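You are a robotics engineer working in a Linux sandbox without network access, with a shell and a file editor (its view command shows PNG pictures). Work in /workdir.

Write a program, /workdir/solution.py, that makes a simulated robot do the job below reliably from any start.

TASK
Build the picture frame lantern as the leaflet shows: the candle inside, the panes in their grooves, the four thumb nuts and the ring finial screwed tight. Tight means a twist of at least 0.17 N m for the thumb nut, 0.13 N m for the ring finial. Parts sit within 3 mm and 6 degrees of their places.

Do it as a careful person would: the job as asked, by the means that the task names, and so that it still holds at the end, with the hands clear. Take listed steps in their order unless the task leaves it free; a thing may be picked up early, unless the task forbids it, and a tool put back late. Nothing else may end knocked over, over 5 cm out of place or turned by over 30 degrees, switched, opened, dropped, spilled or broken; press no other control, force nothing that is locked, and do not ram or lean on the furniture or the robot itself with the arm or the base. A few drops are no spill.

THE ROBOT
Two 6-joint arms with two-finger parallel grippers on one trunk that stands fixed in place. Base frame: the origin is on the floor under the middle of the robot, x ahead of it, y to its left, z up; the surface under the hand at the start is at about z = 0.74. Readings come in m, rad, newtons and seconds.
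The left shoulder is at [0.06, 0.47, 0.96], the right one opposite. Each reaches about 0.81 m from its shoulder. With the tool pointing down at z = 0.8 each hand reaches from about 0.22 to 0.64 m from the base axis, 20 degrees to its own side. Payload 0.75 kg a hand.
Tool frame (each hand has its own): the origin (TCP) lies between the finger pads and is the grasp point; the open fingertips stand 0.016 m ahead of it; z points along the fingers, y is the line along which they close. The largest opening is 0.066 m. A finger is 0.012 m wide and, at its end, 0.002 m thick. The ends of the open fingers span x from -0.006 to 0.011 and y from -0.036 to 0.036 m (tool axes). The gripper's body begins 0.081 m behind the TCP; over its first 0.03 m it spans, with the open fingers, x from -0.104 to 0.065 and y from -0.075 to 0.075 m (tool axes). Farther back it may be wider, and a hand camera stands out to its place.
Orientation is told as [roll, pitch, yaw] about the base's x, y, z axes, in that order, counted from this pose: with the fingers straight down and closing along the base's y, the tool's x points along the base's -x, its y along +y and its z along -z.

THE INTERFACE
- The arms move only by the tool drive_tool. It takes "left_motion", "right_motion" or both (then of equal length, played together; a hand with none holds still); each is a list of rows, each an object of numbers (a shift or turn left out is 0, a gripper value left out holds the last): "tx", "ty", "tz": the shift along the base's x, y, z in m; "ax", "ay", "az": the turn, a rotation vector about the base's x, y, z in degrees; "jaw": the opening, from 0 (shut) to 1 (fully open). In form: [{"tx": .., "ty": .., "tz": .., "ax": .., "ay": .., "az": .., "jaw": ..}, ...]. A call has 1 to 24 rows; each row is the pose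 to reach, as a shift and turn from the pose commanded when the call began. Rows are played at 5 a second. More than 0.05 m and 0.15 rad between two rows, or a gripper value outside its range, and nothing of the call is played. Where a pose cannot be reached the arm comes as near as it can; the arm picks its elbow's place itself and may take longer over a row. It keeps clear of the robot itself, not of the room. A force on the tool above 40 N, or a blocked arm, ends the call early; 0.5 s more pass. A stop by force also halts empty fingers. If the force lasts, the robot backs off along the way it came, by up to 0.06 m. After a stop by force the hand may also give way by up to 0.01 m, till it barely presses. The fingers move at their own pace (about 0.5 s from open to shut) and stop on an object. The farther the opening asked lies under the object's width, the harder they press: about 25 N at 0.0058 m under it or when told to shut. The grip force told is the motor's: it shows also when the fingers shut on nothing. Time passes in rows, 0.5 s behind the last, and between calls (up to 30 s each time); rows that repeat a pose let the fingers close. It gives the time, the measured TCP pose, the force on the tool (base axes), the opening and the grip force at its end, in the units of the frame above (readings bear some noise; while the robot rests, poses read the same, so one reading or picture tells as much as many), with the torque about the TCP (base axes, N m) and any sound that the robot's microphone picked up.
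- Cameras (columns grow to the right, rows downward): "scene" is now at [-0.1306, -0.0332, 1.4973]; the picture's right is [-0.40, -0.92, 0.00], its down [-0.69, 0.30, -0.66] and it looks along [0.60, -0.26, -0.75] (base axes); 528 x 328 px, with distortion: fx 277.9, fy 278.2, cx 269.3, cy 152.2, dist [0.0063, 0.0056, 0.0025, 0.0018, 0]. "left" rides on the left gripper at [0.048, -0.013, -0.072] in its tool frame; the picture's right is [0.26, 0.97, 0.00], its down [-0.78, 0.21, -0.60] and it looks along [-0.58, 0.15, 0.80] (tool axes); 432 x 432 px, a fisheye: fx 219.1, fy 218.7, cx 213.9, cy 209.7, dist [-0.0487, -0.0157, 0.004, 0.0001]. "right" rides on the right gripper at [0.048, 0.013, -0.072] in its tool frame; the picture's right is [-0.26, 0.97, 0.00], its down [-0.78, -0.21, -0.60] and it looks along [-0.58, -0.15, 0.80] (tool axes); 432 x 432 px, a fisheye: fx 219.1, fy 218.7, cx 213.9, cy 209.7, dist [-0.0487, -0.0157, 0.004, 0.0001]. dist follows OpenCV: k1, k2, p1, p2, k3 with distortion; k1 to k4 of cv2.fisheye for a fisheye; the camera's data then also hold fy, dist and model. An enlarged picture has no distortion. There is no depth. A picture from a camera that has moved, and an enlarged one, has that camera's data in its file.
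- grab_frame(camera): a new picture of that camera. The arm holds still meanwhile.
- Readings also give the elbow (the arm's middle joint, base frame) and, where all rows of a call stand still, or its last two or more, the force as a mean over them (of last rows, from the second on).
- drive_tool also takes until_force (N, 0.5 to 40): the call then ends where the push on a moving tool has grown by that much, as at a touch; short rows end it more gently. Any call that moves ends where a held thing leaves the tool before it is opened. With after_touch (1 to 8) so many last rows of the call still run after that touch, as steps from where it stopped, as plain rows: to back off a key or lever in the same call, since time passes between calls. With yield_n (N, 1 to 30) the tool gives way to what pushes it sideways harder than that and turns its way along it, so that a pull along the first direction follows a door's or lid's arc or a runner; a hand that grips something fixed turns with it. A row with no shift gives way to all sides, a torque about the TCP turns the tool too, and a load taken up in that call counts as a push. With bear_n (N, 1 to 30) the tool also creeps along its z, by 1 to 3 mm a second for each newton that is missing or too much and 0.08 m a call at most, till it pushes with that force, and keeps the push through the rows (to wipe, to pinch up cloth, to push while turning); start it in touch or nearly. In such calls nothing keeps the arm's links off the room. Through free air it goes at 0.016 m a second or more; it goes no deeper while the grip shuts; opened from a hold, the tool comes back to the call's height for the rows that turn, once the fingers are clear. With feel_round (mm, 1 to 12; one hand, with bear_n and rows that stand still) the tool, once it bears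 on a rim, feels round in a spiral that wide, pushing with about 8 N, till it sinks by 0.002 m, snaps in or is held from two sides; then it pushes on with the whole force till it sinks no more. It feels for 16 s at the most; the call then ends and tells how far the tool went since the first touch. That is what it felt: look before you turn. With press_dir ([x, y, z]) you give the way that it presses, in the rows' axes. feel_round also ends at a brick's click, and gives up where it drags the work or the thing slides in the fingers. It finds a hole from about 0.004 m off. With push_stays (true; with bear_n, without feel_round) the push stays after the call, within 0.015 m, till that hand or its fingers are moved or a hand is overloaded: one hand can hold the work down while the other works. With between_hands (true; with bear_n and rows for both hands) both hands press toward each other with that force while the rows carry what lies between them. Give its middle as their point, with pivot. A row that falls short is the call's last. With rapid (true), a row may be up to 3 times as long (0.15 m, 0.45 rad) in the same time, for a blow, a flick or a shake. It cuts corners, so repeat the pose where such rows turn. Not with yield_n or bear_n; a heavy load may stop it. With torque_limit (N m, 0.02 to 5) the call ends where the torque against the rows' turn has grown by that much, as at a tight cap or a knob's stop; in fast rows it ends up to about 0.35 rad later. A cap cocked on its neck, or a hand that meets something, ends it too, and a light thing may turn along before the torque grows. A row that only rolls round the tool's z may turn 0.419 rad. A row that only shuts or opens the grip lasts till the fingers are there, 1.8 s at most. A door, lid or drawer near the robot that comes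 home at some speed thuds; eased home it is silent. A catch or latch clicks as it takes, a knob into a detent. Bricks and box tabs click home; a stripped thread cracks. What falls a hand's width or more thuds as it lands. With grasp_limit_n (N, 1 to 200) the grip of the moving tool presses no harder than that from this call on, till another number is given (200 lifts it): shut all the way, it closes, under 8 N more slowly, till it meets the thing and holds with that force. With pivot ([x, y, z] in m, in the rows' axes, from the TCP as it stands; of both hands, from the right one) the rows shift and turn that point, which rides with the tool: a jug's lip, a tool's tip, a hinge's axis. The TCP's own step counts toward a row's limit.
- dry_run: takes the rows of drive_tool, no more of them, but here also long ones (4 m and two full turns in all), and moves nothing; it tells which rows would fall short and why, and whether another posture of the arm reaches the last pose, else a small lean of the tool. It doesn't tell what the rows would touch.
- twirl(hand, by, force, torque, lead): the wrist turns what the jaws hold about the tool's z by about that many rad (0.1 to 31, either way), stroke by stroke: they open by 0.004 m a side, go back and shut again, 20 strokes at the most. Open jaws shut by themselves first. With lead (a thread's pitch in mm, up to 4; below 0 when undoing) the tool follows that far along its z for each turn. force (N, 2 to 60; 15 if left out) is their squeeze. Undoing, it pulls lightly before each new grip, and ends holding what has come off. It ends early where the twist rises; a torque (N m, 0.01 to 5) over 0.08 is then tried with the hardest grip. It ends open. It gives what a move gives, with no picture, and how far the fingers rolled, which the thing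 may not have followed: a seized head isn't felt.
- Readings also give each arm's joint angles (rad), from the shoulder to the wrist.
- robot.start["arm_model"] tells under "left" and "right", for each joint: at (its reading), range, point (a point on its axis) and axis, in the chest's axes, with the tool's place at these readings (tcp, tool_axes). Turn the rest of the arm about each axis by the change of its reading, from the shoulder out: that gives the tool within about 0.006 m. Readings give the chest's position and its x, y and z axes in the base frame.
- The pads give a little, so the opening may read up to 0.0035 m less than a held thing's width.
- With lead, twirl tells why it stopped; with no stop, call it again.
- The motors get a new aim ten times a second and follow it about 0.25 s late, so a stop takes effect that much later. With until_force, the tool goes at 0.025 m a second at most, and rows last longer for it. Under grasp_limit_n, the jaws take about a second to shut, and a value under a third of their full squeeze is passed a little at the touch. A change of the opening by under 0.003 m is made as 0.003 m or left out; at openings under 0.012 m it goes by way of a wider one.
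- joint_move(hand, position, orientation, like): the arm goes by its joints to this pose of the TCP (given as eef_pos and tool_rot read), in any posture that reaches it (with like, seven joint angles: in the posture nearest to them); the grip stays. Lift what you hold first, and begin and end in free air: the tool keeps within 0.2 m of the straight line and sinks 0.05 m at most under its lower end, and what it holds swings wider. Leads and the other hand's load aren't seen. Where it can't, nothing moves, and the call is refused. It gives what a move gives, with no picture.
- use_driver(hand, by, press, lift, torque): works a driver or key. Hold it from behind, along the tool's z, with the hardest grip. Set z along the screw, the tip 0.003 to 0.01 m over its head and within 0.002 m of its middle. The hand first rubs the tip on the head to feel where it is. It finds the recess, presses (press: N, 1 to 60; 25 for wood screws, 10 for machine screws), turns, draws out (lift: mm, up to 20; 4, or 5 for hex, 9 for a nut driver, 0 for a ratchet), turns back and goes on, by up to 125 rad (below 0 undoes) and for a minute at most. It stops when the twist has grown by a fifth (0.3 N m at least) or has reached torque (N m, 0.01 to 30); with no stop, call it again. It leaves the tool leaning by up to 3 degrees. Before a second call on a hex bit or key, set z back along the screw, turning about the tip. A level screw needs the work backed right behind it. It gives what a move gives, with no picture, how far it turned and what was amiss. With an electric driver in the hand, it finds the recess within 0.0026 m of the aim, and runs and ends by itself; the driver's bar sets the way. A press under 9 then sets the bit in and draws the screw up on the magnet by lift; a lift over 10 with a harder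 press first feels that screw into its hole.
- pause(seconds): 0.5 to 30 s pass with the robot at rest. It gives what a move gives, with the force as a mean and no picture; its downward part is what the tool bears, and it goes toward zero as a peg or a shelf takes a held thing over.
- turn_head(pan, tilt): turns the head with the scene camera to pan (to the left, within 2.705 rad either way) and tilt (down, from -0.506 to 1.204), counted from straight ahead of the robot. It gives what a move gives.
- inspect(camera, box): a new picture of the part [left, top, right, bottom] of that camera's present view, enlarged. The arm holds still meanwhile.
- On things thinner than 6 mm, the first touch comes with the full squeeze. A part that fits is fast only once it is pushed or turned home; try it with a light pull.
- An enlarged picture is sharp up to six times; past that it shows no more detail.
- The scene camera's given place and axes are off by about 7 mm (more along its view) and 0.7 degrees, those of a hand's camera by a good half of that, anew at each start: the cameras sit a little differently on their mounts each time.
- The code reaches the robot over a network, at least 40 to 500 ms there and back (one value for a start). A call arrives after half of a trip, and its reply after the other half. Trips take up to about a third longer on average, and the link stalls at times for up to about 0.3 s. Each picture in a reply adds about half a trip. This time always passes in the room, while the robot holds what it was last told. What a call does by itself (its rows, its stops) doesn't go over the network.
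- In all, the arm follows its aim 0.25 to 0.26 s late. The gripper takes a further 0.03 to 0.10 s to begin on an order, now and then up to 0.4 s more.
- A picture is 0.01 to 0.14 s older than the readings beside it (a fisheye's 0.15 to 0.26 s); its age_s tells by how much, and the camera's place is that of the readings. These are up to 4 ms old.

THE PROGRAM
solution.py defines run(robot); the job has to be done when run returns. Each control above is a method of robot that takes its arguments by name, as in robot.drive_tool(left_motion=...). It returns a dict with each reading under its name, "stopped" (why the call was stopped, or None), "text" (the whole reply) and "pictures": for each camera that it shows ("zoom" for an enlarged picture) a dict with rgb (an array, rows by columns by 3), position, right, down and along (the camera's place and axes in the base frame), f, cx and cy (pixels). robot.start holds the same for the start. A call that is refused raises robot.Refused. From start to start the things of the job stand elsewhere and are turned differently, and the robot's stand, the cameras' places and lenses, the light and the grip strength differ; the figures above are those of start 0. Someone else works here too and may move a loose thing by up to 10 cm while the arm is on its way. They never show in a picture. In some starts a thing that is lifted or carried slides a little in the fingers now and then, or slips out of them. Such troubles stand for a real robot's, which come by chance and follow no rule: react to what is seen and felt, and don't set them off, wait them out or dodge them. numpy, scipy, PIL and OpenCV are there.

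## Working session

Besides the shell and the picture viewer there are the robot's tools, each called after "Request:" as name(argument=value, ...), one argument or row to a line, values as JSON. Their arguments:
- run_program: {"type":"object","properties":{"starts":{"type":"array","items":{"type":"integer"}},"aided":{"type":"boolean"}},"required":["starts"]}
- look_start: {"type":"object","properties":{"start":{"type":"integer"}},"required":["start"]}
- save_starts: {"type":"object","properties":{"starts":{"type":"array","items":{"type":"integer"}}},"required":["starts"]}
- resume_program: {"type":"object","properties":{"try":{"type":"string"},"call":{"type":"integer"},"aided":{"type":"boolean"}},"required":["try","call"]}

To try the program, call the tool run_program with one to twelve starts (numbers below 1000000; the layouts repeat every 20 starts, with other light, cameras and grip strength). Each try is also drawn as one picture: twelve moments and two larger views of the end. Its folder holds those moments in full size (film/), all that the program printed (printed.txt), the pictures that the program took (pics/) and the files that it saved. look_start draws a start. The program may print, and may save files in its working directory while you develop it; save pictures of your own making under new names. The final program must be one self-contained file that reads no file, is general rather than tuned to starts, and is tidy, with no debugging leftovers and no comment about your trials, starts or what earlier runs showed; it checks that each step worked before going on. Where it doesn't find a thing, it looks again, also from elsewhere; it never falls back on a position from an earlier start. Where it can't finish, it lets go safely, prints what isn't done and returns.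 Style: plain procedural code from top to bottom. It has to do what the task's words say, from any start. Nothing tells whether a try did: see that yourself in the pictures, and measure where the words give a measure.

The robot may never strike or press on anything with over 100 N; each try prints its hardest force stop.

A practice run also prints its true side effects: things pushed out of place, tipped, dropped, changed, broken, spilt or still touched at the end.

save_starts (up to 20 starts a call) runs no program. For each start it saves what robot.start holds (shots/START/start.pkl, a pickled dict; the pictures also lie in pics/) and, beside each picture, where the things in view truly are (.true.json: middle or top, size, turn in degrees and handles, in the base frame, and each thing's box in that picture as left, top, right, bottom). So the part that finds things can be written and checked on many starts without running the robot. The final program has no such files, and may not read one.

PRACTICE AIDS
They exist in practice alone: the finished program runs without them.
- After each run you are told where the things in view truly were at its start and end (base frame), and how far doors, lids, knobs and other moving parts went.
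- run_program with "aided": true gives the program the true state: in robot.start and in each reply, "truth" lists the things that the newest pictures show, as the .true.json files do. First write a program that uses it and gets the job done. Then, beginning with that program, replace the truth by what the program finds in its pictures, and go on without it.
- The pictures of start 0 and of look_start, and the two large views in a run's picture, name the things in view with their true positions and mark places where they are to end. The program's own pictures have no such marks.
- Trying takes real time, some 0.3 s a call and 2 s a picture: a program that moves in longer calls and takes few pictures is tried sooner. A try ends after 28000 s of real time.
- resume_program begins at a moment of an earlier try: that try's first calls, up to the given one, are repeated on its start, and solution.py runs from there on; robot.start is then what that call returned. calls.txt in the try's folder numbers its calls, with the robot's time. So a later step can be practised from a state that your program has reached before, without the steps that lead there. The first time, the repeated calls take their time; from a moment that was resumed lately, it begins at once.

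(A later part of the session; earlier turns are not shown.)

Request:
run_program(
  starts=[89,90,91,92],
)

```text
start 89: the program ran to its end; ended at 3226 s after 1922 calls; force stops 1, the hardest at 42 N; side effects: none; picture: runs/051_start89/film.png
truly, at the start (base frame, m): candle cup middle [0.353, 0.108, 0.759], turned -90.0 degrees; beaded ring middle [0.383, 0.008, 0.761], turned -90.0 degrees; unlit candle middle [0.353, 0.188, 0.776], turned -90.0 degrees; grooved post middle [0.368, -0.297, 0.804], turned -90.0 degrees; framed pane middle [0.488, -0.316, 0.8], turned 0.0 degrees; grooved post middle [0.368, -0.357, 0.804], turned -90.0 degrees; framed pane middle [0.488, -0.371, 0.8], turned 0.0 degrees; grooved post middle [0.368, -0.417, 0.804], turned -90.0 degrees; framed pane middle [0.488, -0.426, 0.8], turned 0.0 degrees; grooved post middle [0.368, -0.477, 0.804], turned -90.0 degrees; framed pane middle [0.488, -0.481, 0.8], turned 0.0 degrees; lantern crown plate middle [0.478, 0.158, 0.762], turned -90.0 degrees; lantern roof middle [0.498, 0.008, 0.781], turned -90.0 degrees; round hood middle [0.288, 0.008, 0.752], turned -90.0 degrees; thumb nut middle [0.283, -0.297, 0.754], turned -90.0 degrees; thumb nut middle [0.283, -0.357, 0.754], turned -90.0 degrees
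truly, at the end (base frame, m): candle cup middle [0.425, -0.174, 0.771], turned -68.0 degrees; beaded ring middle [0.424, -0.173, 0.769], turned 119.0 degrees; unlit candle middle [0.425, -0.174, 0.792], turned -94.0 degrees; grooved post middle [0.477, -0.128, 0.816], turned -93.0 degrees; framed pane middle [0.474, -0.178, 0.818], turned -93.0 degrees; framed pane middle [0.428, -0.125, 0.818], turned -3.0 degrees; grooved post middle [0.377, -0.122, 0.816], turned -93.0 degrees; framed pane middle [0.422, -0.224, 0.818], turned -3.0 degrees; grooved post middle [0.372, -0.222, 0.816], turned -93.0 degrees; framed pane middle [0.286, -0.223, 0.747], turned 162.0 degrees; lantern crown plate middle [0.425, -0.174, 0.878], turned -3.0 degrees; lantern roof middle [0.425, -0.174, 0.91], turned -95.0 degrees; round hood middle [0.54, -0.077, 0.752], turned -175.0 degrees; thumb nut middle [0.477, -0.127, 0.89], turned 48.0 degrees; thumb nut middle [0.472, -0.227, 0.89], turned 90.0 degrees; thumb nut middle [0.377, -0.122, 0.89], turned -157.0 degrees
0 candle cup done 1
1 beaded ring done 1
2 candle done 0
3 post done 0
4 post done 0
5 post done 0
6 post done 0
7 pane done 0
8 pane done 0
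9 pane done 0
10 pane unreachable
11 crown plate done 3
12 thumb nut done 2
13 thumb nut done 0
14 thumb nut done 1
15 thumb nut done 0
16 roof done 1
17 hood unreachable
18 ring finial done 2

start 90: the program ran to its end; ended at 1411 s after 804 calls; force stops 3, the hardest at 56 N; side effects: ln pane0 is still touched; picture: runs/051_start90/film.png
truly, at the start (base frame, m): candle cup middle [0.353, 0.108, 0.759], turned -90.0 degrees; beaded ring middle [0.383, 0.008, 0.761], turned -90.0 degrees; unlit candle middle [0.353, 0.188, 0.776], turned -90.0 degrees; grooved post middle [0.368, -0.297, 0.804], turned -90.0 degrees; framed pane middle [0.488, -0.316, 0.8], turned 0.0 degrees; grooved post middle [0.368, -0.357, 0.804], turned -90.0 degrees; framed pane middle [0.488, -0.371, 0.8], turned 0.0 degrees; grooved post middle [0.368, -0.417, 0.804], turned -90.0 degrees; framed pane middle [0.488, -0.426, 0.8], turned 0.0 degrees; grooved post middle [0.368, -0.477, 0.804], turned -90.0 degrees; framed pane middle [0.488, -0.481, 0.8], turned 0.0 degrees; lantern crown plate middle [0.478, 0.158, 0.762], turned -90.0 degrees; lantern roof middle [0.498, 0.008, 0.781], turned -90.0 degrees; round hood middle [0.288, 0.008, 0.752], turned -90.0 degrees; thumb nut middle [0.283, -0.297, 0.754], turned -90.0 degrees; thumb nut middle [0.283, -0.357, 0.754], turned -90.0 degrees
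truly, at the end (base frame, m): candle cup middle [0.438, -0.16, 0.771], turned -70.0 degrees; beaded ring middle [0.438, -0.16, 0.769], turned 145.0 degrees; unlit candle middle [0.438, -0.16, 0.792], turned -84.0 degrees; grooved post middle [0.489, -0.111, 0.816], turned -91.0 degrees; framed pane middle [0.482, -0.29, 0.788], turned -37.0 degrees; grooved post middle [0.415, -0.255, 0.768], turned -91.0 degrees; framed pane middle [0.488, -0.374, 0.8], turned 0.0 degrees; grooved post middle [0.389, -0.11, 0.816], turned -91.0 degrees; framed pane middle [0.488, -0.427, 0.8], turned 0.0 degrees; grooved post middle [0.387, -0.21, 0.816], turned -91.0 degrees; framed pane middle [0.488, -0.482, 0.8], turned 0.0 degrees; lantern crown plate middle [0.478, 0.158, 0.762], turned -90.0 degrees; lantern roof middle [0.498, 0.008, 0.781], turned -90.0 degrees; round hood middle [0.288, 0.008, 0.752], turned -90.0 degrees; thumb nut middle [0.283, -0.297, 0.754], turned -90.0 degrees; thumb nut middle [0.283, -0.357, 0.754], turned -90.0 degrees
0 candle cup done 1
1 beaded ring done 1
2 candle done 0
3 post done 0
4 post FAILED
5 post done 0
6 post done 1
7 pane FAILED

start 91: the program ran to its end; ended at 8460 s after 4512 calls; force stops 0; side effects: none; picture: runs/051_start91/film.png
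truly, at the start (base frame, m): candle cup middle [0.353, 0.108, 0.759], turned -90.0 degrees; beaded ring middle [0.383, 0.008, 0.761], turned -90.0 degrees; unlit candle middle [0.353, 0.188, 0.776], turned -90.0 degrees; grooved post middle [0.368, -0.297, 0.804], turned -90.0 degrees; framed pane middle [0.488, -0.316, 0.8], turned 0.0 degrees; grooved post middle [0.368, -0.357, 0.804], turned -90.0 degrees; framed pane middle [0.488, -0.371, 0.8], turned 0.0 degrees; grooved post middle [0.368, -0.417, 0.804], turned -90.0 degrees; framed pane middle [0.488, -0.426, 0.8], turned 0.0 degrees; grooved post middle [0.368, -0.477, 0.804], turned -90.0 degrees; framed pane middle [0.488, -0.481, 0.8], turned 0.0 degrees; lantern crown plate middle [0.478, 0.158, 0.762], turned -90.0 degrees; lantern roof middle [0.498, 0.008, 0.781], turned -90.0 degrees; round hood middle [0.288, 0.008, 0.752], turned -90.0 degrees; thumb nut middle [0.283, -0.297, 0.754], turned -90.0 degrees; thumb nut middle [0.283, -0.357, 0.754], turned -90.0 degrees
truly, at the end (base frame, m): candle cup middle [0.427, -0.146, 0.771], turned -69.0 degrees; beaded ring middle [0.418, -0.099, 0.769], turned -129.0 degrees; unlit candle middle [0.427, -0.145, 0.792], turned -83.0 degrees; grooved post middle [0.478, -0.096, 0.816], turned -89.0 degrees; framed pane middle [0.478, -0.145, 0.818], turned 89.0 degrees; grooved post middle [0.477, -0.196, 0.816], turned -91.0 degrees; framed pane middle [0.494, -0.37, 0.789], turned 178.0 degrees; grooved post middle [0.378, -0.094, 0.816], turned -89.0 degrees; framed pane middle [0.428, -0.195, 0.818], turned 0.0 degrees; grooved post middle [0.377, -0.195, 0.816], turned -91.0 degrees; framed pane middle [0.378, -0.144, 0.818], turned -91.0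 degrees; lantern crown plate middle [0.427, -0.145, 0.878], turned -91.0 degrees; lantern roof middle [0.428, -0.144, 0.91], turned 89.0 degrees; round hood middle [0.472, 0.154, 0.761], turned 48.0 degrees; thumb nut middle [0.478, -0.096, 0.89], turned 127.0 degrees; thumb nut middle [0.477, -0.196, 0.89], turned 93.0 degrees
0 candle cup done 1
1 beaded ring FAILED
2 candle done 0
3 post done 0
4 post done 0
5 post done 3
6 post done 1
7 pane done 0
8 pane unreachable
9 pane done 0
10 pane done 0
11 crown plate done 3
12 thumb nut done 1
13 thumb nut done 0
14 thumb nut done 1
15 thumb nut done 0
16 roof done 1
17 hood FAILED
18 ring finial FAILED

start 92: the program crashed; ended at 2478 s after 1556 calls; force stops 0; side effects: none; picture: runs/051_start92/film.png
truly, at the start (base frame, m): candle cup middle [0.353, 0.108, 0.759], turned -90.0 degrees; beaded ring middle [0.383, 0.008, 0.761], turned -90.0 degrees; unlit candle middle [0.353, 0.188, 0.776], turned -90.0 degrees; grooved post middle [0.368, -0.297, 0.804], turned -90.0 degrees; framed pane middle [0.488, -0.316, 0.8], turned 0.0 degrees; grooved post middle [0.368, -0.357, 0.804], turned -90.0 degrees; framed pane middle [0.488, -0.371, 0.8], turned 0.0 degrees; grooved post middle [0.368, -0.417, 0.804], turned -90.0 degrees; framed pane middle [0.488, -0.426, 0.8], turned 0.0 degrees; grooved post middle [0.368, -0.477, 0.804], turned -90.0 degrees; framed pane middle [0.488, -0.481, 0.8], turned 0.0 degrees; lantern crown plate middle [0.478, 0.158, 0.762], turned -90.0 degrees; lantern roof middle [0.498, 0.008, 0.781], turned -90.0 degrees; round hood middle [0.288, 0.008, 0.752], turned -90.0 degrees; thumb nut middle [0.283, -0.297, 0.754], turned -90.0 degrees; thumb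 nut middle [0.283, -0.357, 0.754], turned -90.0 degrees
truly, at the end (base frame, m): candle cup middle [0.433, -0.167, 0.771], turned -97.0 degrees; beaded ring middle [0.432, -0.168, 0.769], turned 163.0 degrees; unlit candle middle [0.433, -0.167, 0.792], turned -95.0 degrees; grooved post middle [0.487, -0.121, 0.816], turned -95.0 degrees; framed pane middle [0.618, -0.202, 0.774], turned -64.0 degrees; grooved post middle [0.478, -0.221, 0.816], turned -94.0 degrees; framed pane middle [0.437, -0.117, 0.818], turned -5.0 degrees; grooved post middle [0.388, -0.112, 0.816], turned -94.0 degrees; framed pane middle [0.429, -0.217, 0.818], turned -5.0 degrees; grooved post middle [0.379, -0.212, 0.816], turned 175.0 degrees; framed pane middle [0.384, -0.163, 0.818], turned 85.0 degrees; lantern crown plate middle [0.433, -0.167, 0.878], turned 175.0 degrees; lantern roof middle [0.434, -0.167, 0.91], turned 85.0 degrees; round hood middle [0.307, -0.041, 0.769], turned -45.0 degrees; thumb nut middle [0.487, -0.121, 0.89], turned 94.0 degrees; thumb nut middle [0.478, -0.221, 0.89], turned 84.0 degrees
0 candle cup done 1
1 beaded ring done 1
2 candle done 0
3 post done 0
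4 post done 1
5 post done 0
6 post done 1
7 pane unreachable
8 pane done 0
9 pane done 1
10 pane done 0
11 crown plate done 1
12 thumb nut done 0
13 thumb nut done 0
14 thumb nut done 0
15 thumb nut done 1
16 roof done 1
17 hood FAILED
Traceback (most recent call last):
  File "solution.py", line 2467, in run
    trial(robot, range(19), {0, 1, 11, 12, 14, 16, 17, 18} if n % 2 == 0 else {1, 4, 6, 7, 9, 11, 15, 16, 17, 18}, np.random.default_rng(100 + n))
    ~~~~~^^^^^^^^^^^^^^^^^^^^^^^^^^^^^^^^^^^^^^^^^^^^^^^^^^^^^^^^^^^^^^^^^^^^^^^^^^^^^^^^^^^^^^^^^^^^^^^^^^^^^^^^^^^^^^^^^^^^^^^^^^^^^^^^^^^^^^^^^
  File "<string>", line 37, in trial
  File "solution.py", line 2360, in free_hand
    take_over(arm)
    ~~~~~~~~~^^^^^
  File "solution.py", line 724, in take_over
    command("joint_move", hand=arm.name, position=pose[:3, 3].tolist(), orientation=orientation.tolist(),
    ~~~~~~~^^^^^^^^^^^^^^^^^^^^^^^^^^^^^^^^^^^^^^^^^^^^^^^^^^^^^^^^^^^^^^^^^^^^^^^^^^^^^^^^^^^^^^^^^^^^^^
  File "solution.py", line 2425, in command
    r = _command(name, **k); _N[0] += 1; _keep(name, k, r); _N[1] = r.get('time_s', _N[1])
  File "solution.py", line 678, in command
    reply = getattr(S.robot, name)(**arguments)
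Refused: it found no way there; nothing moved
```

```bash
cd /workdir; for r in runs/051_*; do echo "== $r"; grep "DROPPED\|TROUBLE\|DONE" $r/log.txt | grep -v "DONE .* 0 [0-9]*$" | sed 's/ [0-9]*s\]/]/; s/TROUBLE the/T/; s/  */ /g' | cut -c1-70 | tr '\n' ';' | sed 's/;\(\[[0-9]*\] DROPPED\)/\n\1/g'; echo; done | cut -c1-700
```

```text
== runs/051_start89
[121] DROPPED candle cup [ 439.05 -149.68 822.33];[121] T candle cup is not in the hand;[188] DONE 0 candle cup 1 208
[199] DROPPED beaded ring [ 436.57 -140.74 885.25];[199] T beaded ring is not in the hand;[304] DONE 1 beaded ring 1 218;[594] T pane is not in the hand;[634] T pane cannot be reached;[674] T pane cannot be reached;[706] T crown plate is not in the hand
[758] DROPPED crown plate [388.71 102.48 793.09];[758] T crown plate is not in the hand;[831] T crown plate is not seated;[899] DONE 11 crown plate 3 293;[907] T right arm was stopped on its way
[960] DROPPED thumb nut [ 310.05 -264.91 815.77];[960] T thumb nut is not in the hand;[1082] DONE 12 thumb nut 2 440
[1185] DROPPED thumb nut [ 345.24 -241.23 895.72];[1185] T thumb nut is not in the hand;[1357] DONE 14 thumb nut 1 431
[1472] DROPPED roof [ 446.46 -115.66 928.8 ];[1472] T roof is not in the hand;[1534] DONE 16 roof 1 144
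[1544] DROPPED hood [ 412.08 -141.87 977.37];[1544] T hood is not in the hand;[1583] T hood cannot be reached;[1620] T hood cannot be reached
[1674] DROPPED ring finial [366.06 -95.8 928.79];[1674] T ring finial is not in the hand;[1753] T ring finial is not where it was;[1922] DONE 18 ring finial 2 752;
== runs/051_start90
[117] T candle cup is not in the hand;[190] DONE 0 candle cup 1 221
[203] DROPPED beaded ring [428.85 -78.57 924.11];[203] T beaded ring is not in the hand;[273] DONE 1 beaded ring 1 149
[373] DROPPED post [ 448.39 -255.44 838.14];[373] T post is not in the hand;[432] T right arm was stopped on its way;[491] T right arm was stopped on its way;[549] T right arm was stopped on its way
[598] DROPPED post [ 391.4 -324.98 803.15];[598] T post is not in the hand;[699] DONE 6 post 1 190
[709] DROPPED pane [ 498.3 -155.13 926.78];[709] T pane is not in the hand;[762] TROUBLE a pose is out of reach;[776] TROUBLE a pose is out of reach;[790] TROUBLE a pose is out of reach;[804] TROUBLE a pose is out of reach;
== runs/051_start91
[119] DROPPED candle cup [337.69 -98.3 875.5 ];[119] T candle cup is not in the hand;[323] DONE 0 candle cup 1 494
[332] DROPPED beaded ring [ 432.89 -150.86 876.87];[332] T beaded ring is not in the hand;[438] T beaded ring is not in sight;[520] T beaded ring is not in sight;[602] T beaded ring is not in sight;[831] T post does not go in;[1034] T post does not go in;[1250] T post does not go in;[1369] DONE 5 post 3 1669;[1402] T post is not seated;[1443] DONE 6 post 1 128;[1524] T base is not where it was;[1684] T pane is not in sight;[1805] T pane is not in sight;[1929] T pane cannot be reached
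[2043] DROPPED crown plate [ 413.89 -117.02 916.65];[2043] T crown plate is not in the hand;[2178] T crown plate is not in sight;[2321] T crown plate is not seated;[2459] DONE 11 crown plate 3 869
[2469] DROPPED thumb nut [ 332.39 -235.33 897.68];[2469] T thumb nut is not in the hand;[2669] DONE 12 thumb nut 1 519
[2793] DROPPED thumb nut [ 315.26 -287.05 816.41];[2793] T thumb nut is not in the hand;[3012] DONE 14 thumb nut 1 475
[3112] DROPPED roof [457.39 -72.91 924.13];[3112] T roof is not in the hand;[3272] DONE 16 roof 1 359
[3282] DROPPED hood [ 418.91 -143.45 970.63];[3282] T hood is not in the hand;[3443] T hood is not in sight;[3606] T hood is not in sight;[3769] T hood is not in sight
[3824] DROPPED ring finial [332.82 -92.11 921.92];[3824] T ring finial is not in the hand;[4056] T ring finial is not in sight;[4283] T ring finial is not in sight;[4504] T ring finial is not in sight;
== runs/051_start92
[96] T candle cup is not where it was;[194] DONE 0 candle cup 1 202
[204] DROPPED beaded ring [ 446.67 -167.41 798.39];[204] T beaded ring is not in the hand;[299] DONE 1 beaded ring 1 163
[406] DROPPED post [ 456.65 -267.21 860.19];[406] T post is not in the hand;[477] DONE 4 post 1 125
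[517] DROPPED post [ 394.9 -242. 908.45];[517] T post is not in the hand;[590] DONE 6 post 1 135
[599] DROPPED pane [ 496.78 -213.42 908.56];[599] T pane is not in the hand;[636] T pane cannot be reached;[671] T pane cannot be reached
[718] DROPPED pane [ 461.84 -282.49 814.86];[718] T pane is not in the hand;[791] DONE 9 pane 1 132
[866] DROPPED crown plate [ 447.32 -161.77 910.57];[866] T crown plate is not in the hand;[934] DONE 11 crown plate 1 165
[1199] DROPPED thumb nut [ 344.29 -347.05 763.48];[1199] T thumb nut is not in the hand;[1312] DONE 15 thumb nut 1 307
[1327] DROPPED roof [477.88 -77.06 910.74];[1327] T roof is not in the hand;[1437] DONE 16 roof 1 212
[1448] DROPPED hood [ 441.65 -172.11 960.14];[1448] T hood is not in the hand;[1541] T right arm was stopped on its way;[1545] TROUBLE it found no way there; nothing moved;[1549] TROUBLE it found no way there; nothing moved;
```

```bash
cd /workdir; ls; wc -l src/*; ls runs | tail -20
```

```text
dev
pics
runs
shots
solution.py
src
src_1125
src_1950
src_old_0031
src_old_0500
start0
   110 src/00_head.py
   216 src/10_shapes.py
   241 src/20_vision.py
   230 src/30_arm.py
   374 src/40_looks.py
   324 src/50_plan.py
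   289 src/60_hand.py
   241 src/70_job.py
   196 src/75_hunt.py
   193 src/80_run.py
  2414 total
045_start77
045_start78
045_start79
045_start80
045_start81
046_start82
046_start83
046_start84
046_start85
046_start86
046_start87
046_start88
046_start89
048_start85
049_start85
050_start85
051_start89
051_start90
051_start91
051_start92
```

```bash
cd /workdir; cat src/00_head.py src/30_arm.py
```

```text
"""Builds the picture frame lantern.

The cutting mat's printed grid is the reference for all measuring: it gives the true pose of a
camera from one picture, and with that each arm is calibrated. Parts are found and measured by
fitting their edges to pictures. Lengths are in m and poses are 4 x 4 matrices in the world frame,
which is the robot's base frame levelled on the mat. Part shapes are written in mm.
"""
from itertools import product
from types import SimpleNamespace

import cv2
import numpy as np
from scipy import ndimage
from scipy.spatial import ConvexHull
from scipy.spatial.transform import Rotation

MM = 0.001
DEG = np.pi / 180
X, Y, Z = np.eye(3)
S = SimpleNamespace()  # everything that is learnt during a run


class Trouble(Exception):
    """A step did not work."""


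def amended(record, **changes):
    return SimpleNamespace(**{**vars(record), **changes})


# ---------------------------------------------------------------- poses

def frame(rotation=np.eye(3), position=(0, 0, 0)):
    pose = np.eye(4)
    pose[:3, :3] = rotation
    pose[:3, 3] = position
    return pose


def turn(vector):
    return Rotation.from_rotvec(vector).as_matrix()


def shift(x=0.0, y=0.0, z=0.0):
    return frame(position=(x, y, z))


def spin(angle, axis=Z):
    return frame(turn(angle * axis))


def inverse(pose):
    return np.linalg.inv(pose)


def apply(pose, points):
    return np.asarray(points) @ pose[:3, :3].T + pose[:3, 3]


def placed(points, poses):
    """The points at each of many poses."""
    return points @ poses[:, :3, :3].transpose(0, 2, 1) + poses[:, None, :3, 3]


def moved(poses, vectors):
    """Shifts a pose, or each of many."""
    poses = poses.copy()
    poses[..., :3, 3] += vectors
    return poses


def nudge(pose, step):
    """Shifts a pose by step[:3] and turns it about its own origin by step[3:]."""
    return frame(turn(step[3:]) @ pose[:3, :3], pose[:3, 3] + step[:3])


def gap(goal, pose):
    """The step that nudges pose to goal."""
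    rotation = Rotation.from_matrix(goal[:3, :3] @ pose[:3, :3].T)
    return np.r_[goal[:3, 3] - pose[:3, 3], rotation.as_rotvec()]


def norm(vectors):
    return np.linalg.norm(vectors, axis=-1)


def unit(vectors):
    return vectors / np.maximum(norm(vectors), 1e-12)[..., None]


def wrap(value, period):
    return (value + period / 2) % period - period / 2


def heading(pose):
    return np.arctan2(pose[1, 0], pose[0, 0])


def tilt(pose):
    return np.arccos(np.clip(pose[2, 2], -1, 1))


def upright(pose):
    return shift(*pose[:3, 3]) @ spin(heading(pose))


def spread(lateral, height, lean, yaw):
    """Standard deviations of a pose, given in mm and degrees."""
    return np.array([lateral * MM, lateral * MM, height * MM, lean * DEG, lean * DEG, yaw * DEG])


# ---------------------------------------------------------------- arms

JOINTS = [0, 1, 3, 4, 5, 6]
OPEN = 0.066
LINK, HAND = 0.303, 0.2  # the length of the upper arm and of the forearm, and from the wrist to the TCP
CRANK = 0.195  # how far the upper arm leans at the shoulder's zero
FINGERS_DOWN = frame(np.diag([-1.0, 1.0, -1.0]))
SLACK = np.array([5.5, 11.5, 7.0, 2.5, 1.5, 5.0]) * 1e-3  # how far friction lets each joint trail its aim
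SOFTNESS = np.array([0, 38, 30, 95, 30, 0]) * 1e-3  # how far the hand's weight bends each joint, for each m of lever
ENCODER_NOISE = 0.5e-3
CALIBRATION_DOUBT = np.r_[[0.04] * 6, [4 * MM] * 3, [0.008] * 3, [0.02] * 3, [0.01] * 3]


def make_arm(name, start):
    model, chest = start["arm_model"][name], np.array(start["chest position"])
    left, _, right = np.linalg.svd(np.array(model["tool_axes"]).T)
    arm = SimpleNamespace(
        name=name, at=np.array(model["at"])[JOINTS], limits=np.array(model["range"])[JOINTS],
        pivots=np.array(model["point"])[JOINTS] + chest, axes=unit(np.array(model["axis"])[JOINTS]),
        end=frame(left @ right, np.array(model["tcp"]) + chest),
        calibration=np.zeros(18), sightings=[], correction=np.zeros(6), sag=np.zeros(6),
        drags=[0.05], held=None, grip=None, width=0, release=0, lens=make_view(start["pictures"][name]))
    read_arm(arm, start)
    arm.aim = arm.joints.copy()
    arm.mount = inverse(forward(arm, arm.joints)[0]) @ arm.lens.told
    return arm


def read_arm(arm, reply):
    told = frame(Rotation.from_euler("xyz", reply[arm.name + "_tool_rot"]).as_matrix(), reply[arm.name + "_eef_pos"])
    arm.joints = np.array(reply[arm.name + "_joint angles"])[JOINTS]
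    pose, slope = forward(arm, arm.joints)
    scale = np.array([5, 5, 5, 1, 1, 1.0])
    slope, miss = slope * scale[:, None], gap(told @ FINGERS_DOWN, pose) * scale
    arm.joints += np.linalg.solve(slope.T @ slope + np.eye(6), slope.T @ miss)
    arm.opening, arm.squeeze = reply[arm.name + "_grip_width"], reply[arm.name + "_finger_force"]
    arm.force, arm.torque = np.array(reply[arm.name + "_ft_force"]), np.array(reply[arm.name + "_moment"])


def forward(arm, joints):
    """The tool's pose at these joint angles, and its slope with respect to them."""
    rotations = turn(arm.axes * (joints - arm.at)[:, None])
    pose, pivots, axes = np.eye(4), [], []
    for rotation, pivot, axis in zip(rotations, arm.pivots, arm.axes):
        pivots.append(apply(pose, pivot))
        axes.append(pose[:3, :3] @ axis)
        pose = pose @ frame(rotation, pivot - rotation @ pivot)
    pose = pose @ arm.end
    return pose, np.c_[np.cross(axes, pose[:3, 3] - pivots), axes].T


def stand(arm):
    return nudge(np.eye(4), arm.calibration[12:])


def zeros(arm):
    return arm.calibration[:6] + arm.correction


def tool_pose(arm, joints=None):
    """Where the tool truly is."""
    return stand(arm) @ forward(arm, (arm.joints if joints is None else joints) + zeros(arm))[0]


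def camera_mount(arm):
    return nudge(arm.mount, arm.calibration[6:12])


def solve_joints(arm, goal, joints):
    """The joint readings at which the tool is truly at goal, or None."""
    goal, joints = inverse(stand(arm)) @ goal, joints + zeros(arm)
    for _ in range(40):
        pose, slope = forward(arm, joints)
        miss = gap(goal, pose)
        if norm(miss) < 1e-6:
            joints = joints - zeros(arm)
            inside = (joints > arm.limits[:, 0] + 0.05) & (joints < arm.limits[:, 1] - 0.05)
            return joints if inside.all() and joints[2] > 0.3 else None
        step = np.linalg.solve(slope.T @ slope + 1e-6 * np.eye(6), slope.T @ miss)
        joints = joints + step * min(1, 0.4 / abs(step).max())
    return None


def camera_slopes(arm, joints):
    """The camera's pose and its slopes with respect to the joints and to the calibration."""
    tool, by_joints = forward(arm, joints + arm.calibration[:6])
    camera = stand(arm) @ tool @ camera_mount(arm)
    by_joints[:3] += np.cross(by_joints[3:].T, apply(tool, camera_mount(arm)[:3, 3]) - tool[:3, 3]).T
    by_stand = np.eye(6)
    by_stand[:3, 3:] = np.cross(np.eye(3), camera[:3, 3]).T
    return camera, by_joints, np.c_[by_joints, np.kron(np.eye(2), tool[:3, :3]), by_stand]


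def calibrate(arm):
    """Fits the joints' zeros, the camera's mount and the arm's stand to all camera poses seen so far."""
    for _ in range(3):
        total = np.diag(CALIBRATION_DOUBT ** -2)
        pull = -total @ arm.calibration
        for joints, seen in arm.sightings:
            camera, by_joints, slope = camera_slopes(arm, joints)
            weight = np.linalg.inv(np.linalg.inv(seen.certainty) + by_joints @ by_joints.T * ENCODER_NOISE ** 2)
            miss = gap(seen.pose, camera)
            weight /= 1 + miss @ weight @ miss / 30
            total += slope.T @ weight @ slope
            pull += slope.T @ weight @ miss
        arm.calibration += np.linalg.solve(total, pull)


def command(name, **arguments):
    reply = getattr(S.robot, name)(**arguments)
    for arm in S.arms:
        if arm.name + "_eef_pos" in reply:
            read_arm(arm, reply)
            if arm.held is not None:
                arm.held.pose = tool_pose(arm) @ inverse(arm.grip)
    return reply


def play(arm, aims, jaw, **options):
    """Plays joint aims as the rows of one call; tells whether all of them were played."""
    start = forward(arm, arm.aim)[0]
    rows = []
    for aim in aims:
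        step = gap(forward(arm, aim)[0], start)
        rows.append(dict(zip(("tx", "ty", "tz", "ax", "ay", "az"), map(float, np.r_[step[:3], step[3:] / DEG]))))
        if jaw is not None:
            rows[-1]["jaw"] = float(np.clip(jaw / OPEN, 0, 1))
    reply = command("drive_tool", **{arm.name + "_motion": rows}, **options)
    done = not reply["stopped"] and "out of reach" not in reply["text"]
    arm.aim = aims[-1].copy() if done else arm.joints.copy()
    if arm.held is not None and "left the tool" in (reply["stopped"] or ""):
        lose_hold(arm)
    return done


def lose_hold(arm):
    part, arm.held = arm.held, None
    part.lost = True
    raise Trouble(f"the {part.kind.name} is not in the hand")


def drive(arm, aims, jaw=None, **options):
    """Plays joint aims, with rows between those that lie far apart; tells whether all of them were played."""
    rows = [arm.aim]
    for aim in aims:
        step, change = gap(forward(arm, aim)[0], forward(arm, rows[-1])[0]), abs(aim - rows[-1])
        angle = change[5] / 0.41 if change[:5].max() < 1e-9 else max(norm(step[3:]), change.max() / 3) / 0.14
        rows += list(np.linspace(rows[-1], aim, int(max(norm(step[:3]) / 0.045, angle)) + 2)[1:])
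    return all(play(arm, rows[first:first + 24], jaw, **options) for first in range(1, len(rows), 24))


def take_over(arm):
    """Rows count from the commanded pose. A move to a stated pose, the present one, makes that known."""
    pose, arm.aim = forward(arm, arm.joints)[0], arm.joints.copy()
    orientation = Rotation.from_matrix((pose @ FINGERS_DOWN)[:3, :3]).as_euler("xyz")
    command("joint_move", hand=arm.name, position=pose[:3, 3].tolist(), orientation=orientation.tolist(),
            like=np.insert(arm.joints, 2, 0).tolist())


def postures(arm, tools):
    """Rough joint angles, with the elbow up, for many tool poses, and how far the wrist is from the shoulder."""
    tools, side = inverse(stand(arm)) @ tools, arm.axes[0, 2]
    wrists = tools[:, :3, 3] - HAND * tools[:, :3, 2] - arm.pivots[1]
    stretch, bearing = norm(wrists), np.arctan2(wrists[:, 1], wrists[:, 0])
    slope, bend = np.arccos(wrists[:, 2] / stretch), np.arccos((stretch / (2 * LINK)).clip(0, 1))
    cos, sin = np.cos(bearing)[:, None], np.sin(bearing)[:, None]
    ahead, across, up = cos * tools[:, 0] + sin * tools[:, 1], cos * tools[:, 1] - sin * tools[:, 0], tools[:, 2]
    cos, sin = np.cos(slope + bend)[:, None], np.sin(slope + bend)[:, None]
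    below, along = cos * ahead - sin * up, sin * ahead + cos * up
    joints = np.c_[side * bearing, slope - bend - CRANK, 2 * bend + CRANK, side * np.arctan2(across[:, 2], below[:, 2]),
                   np.arccos(along[:, 2].clip(-1, 1)), side * np.arctan2(along[:, 1], -along[:, 0])]
    return joints - zeros(arm), stretch


def reach(arm, goal):
    """The joint readings for a tool pose in the arm's usual posture, or None."""
    return solve_joints(arm, goal, postures(arm, goal[None])[0][0])


def straight(arm, goal):
    """The joint path on which the tool goes straight to goal."""
    path = [arm.joints]
    start = tool_pose(arm, path[0])
    step = gap(goal, start)
    count = int(max(norm(step[:3]) / 0.01, norm(step[3:]) / 0.1)) + 1
    for number in range(1, count + 1):
        path.append(solve_joints(arm, nudge(start, step * number / count), path[-1]))
        if path[-1] is None:
            raise Trouble("a pose is out of reach")
    return path[1:]


def aim_for(arm, joints, ways=0):
    """The aim that brings the joints to these angles against gravity, and against friction if they come these ways."""
    pose, slope = forward(arm, joints)
    levers = slope[2] + np.cross(slope[3:].T, -0.1 * pose[:3, 2])[:, 2]
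    return joints + arm.sag + SOFTNESS * levers + SLACK * ways


def follow(arm, path, jaw=None, pace=1.0, **options):
    """Moves along a joint path, easing out. Each joint is led by what its friction holds it back."""
    corners = np.array([arm.joints, *path])
    fine = np.concatenate([np.linspace(a, b, int(abs(b - a).max() / 0.05) + 1, endpoint=False)
                           for a, b in zip(corners, corners[1:])] + [corners[-1:]])
    poses = [forward(arm, joints)[0] for joints in fine]
    steps = np.array([gap(b, a) for a, b in zip(poses, poses[1:])])
    time = np.r_[0, np.cumsum(np.maximum(norm(steps[:, :3]) / 0.03 / pace, norm(steps[:, 3:]) / 0.1) + 1e-9)]
    ticks = time[-1] * (1 - np.linspace(1, 0, int(1.4 * time[-1]) + 3) ** 1.4)
    rows = np.array([np.interp(ticks, time, column) for column in fine.T]).T
    aims, lead, ways = [], arm.aim - corners[0], np.zeros(6)
    for before, joints in zip(rows, rows[1:]):
        ways = np.where(abs(joints - before) > 2e-4, np.sign(joints - before), ways)
        aims.append(np.where(ways == 0, joints + lead, aim_for(arm, joints, ways)))
    return drive(arm, aims + aims[-1:] * 2, jaw, **options)


def learn_sag(arm, ways):
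    """Learns where the joints rest about their aim, after a free move in these directions."""
    surprise = abs(ways) * (arm.aim - aim_for(arm, arm.joints, ways))
    arm.sag += surprise - np.clip(0.4 * surprise, -4e-3, 4e-3)
    _sag(arm, ways)


def move(arm, path, jaw=None, pace=1.0):
    """Follows a path through free air."""
    before = ([arm.joints] + list(path))[-2]
    if not follow(arm, path, jaw, pace):
        raise Trouble(f"the {arm.name} arm was stopped on its way")
    learn_sag(arm, np.sign(path[-1] - before) * (abs(path[-1] - before) > 0.004))
```

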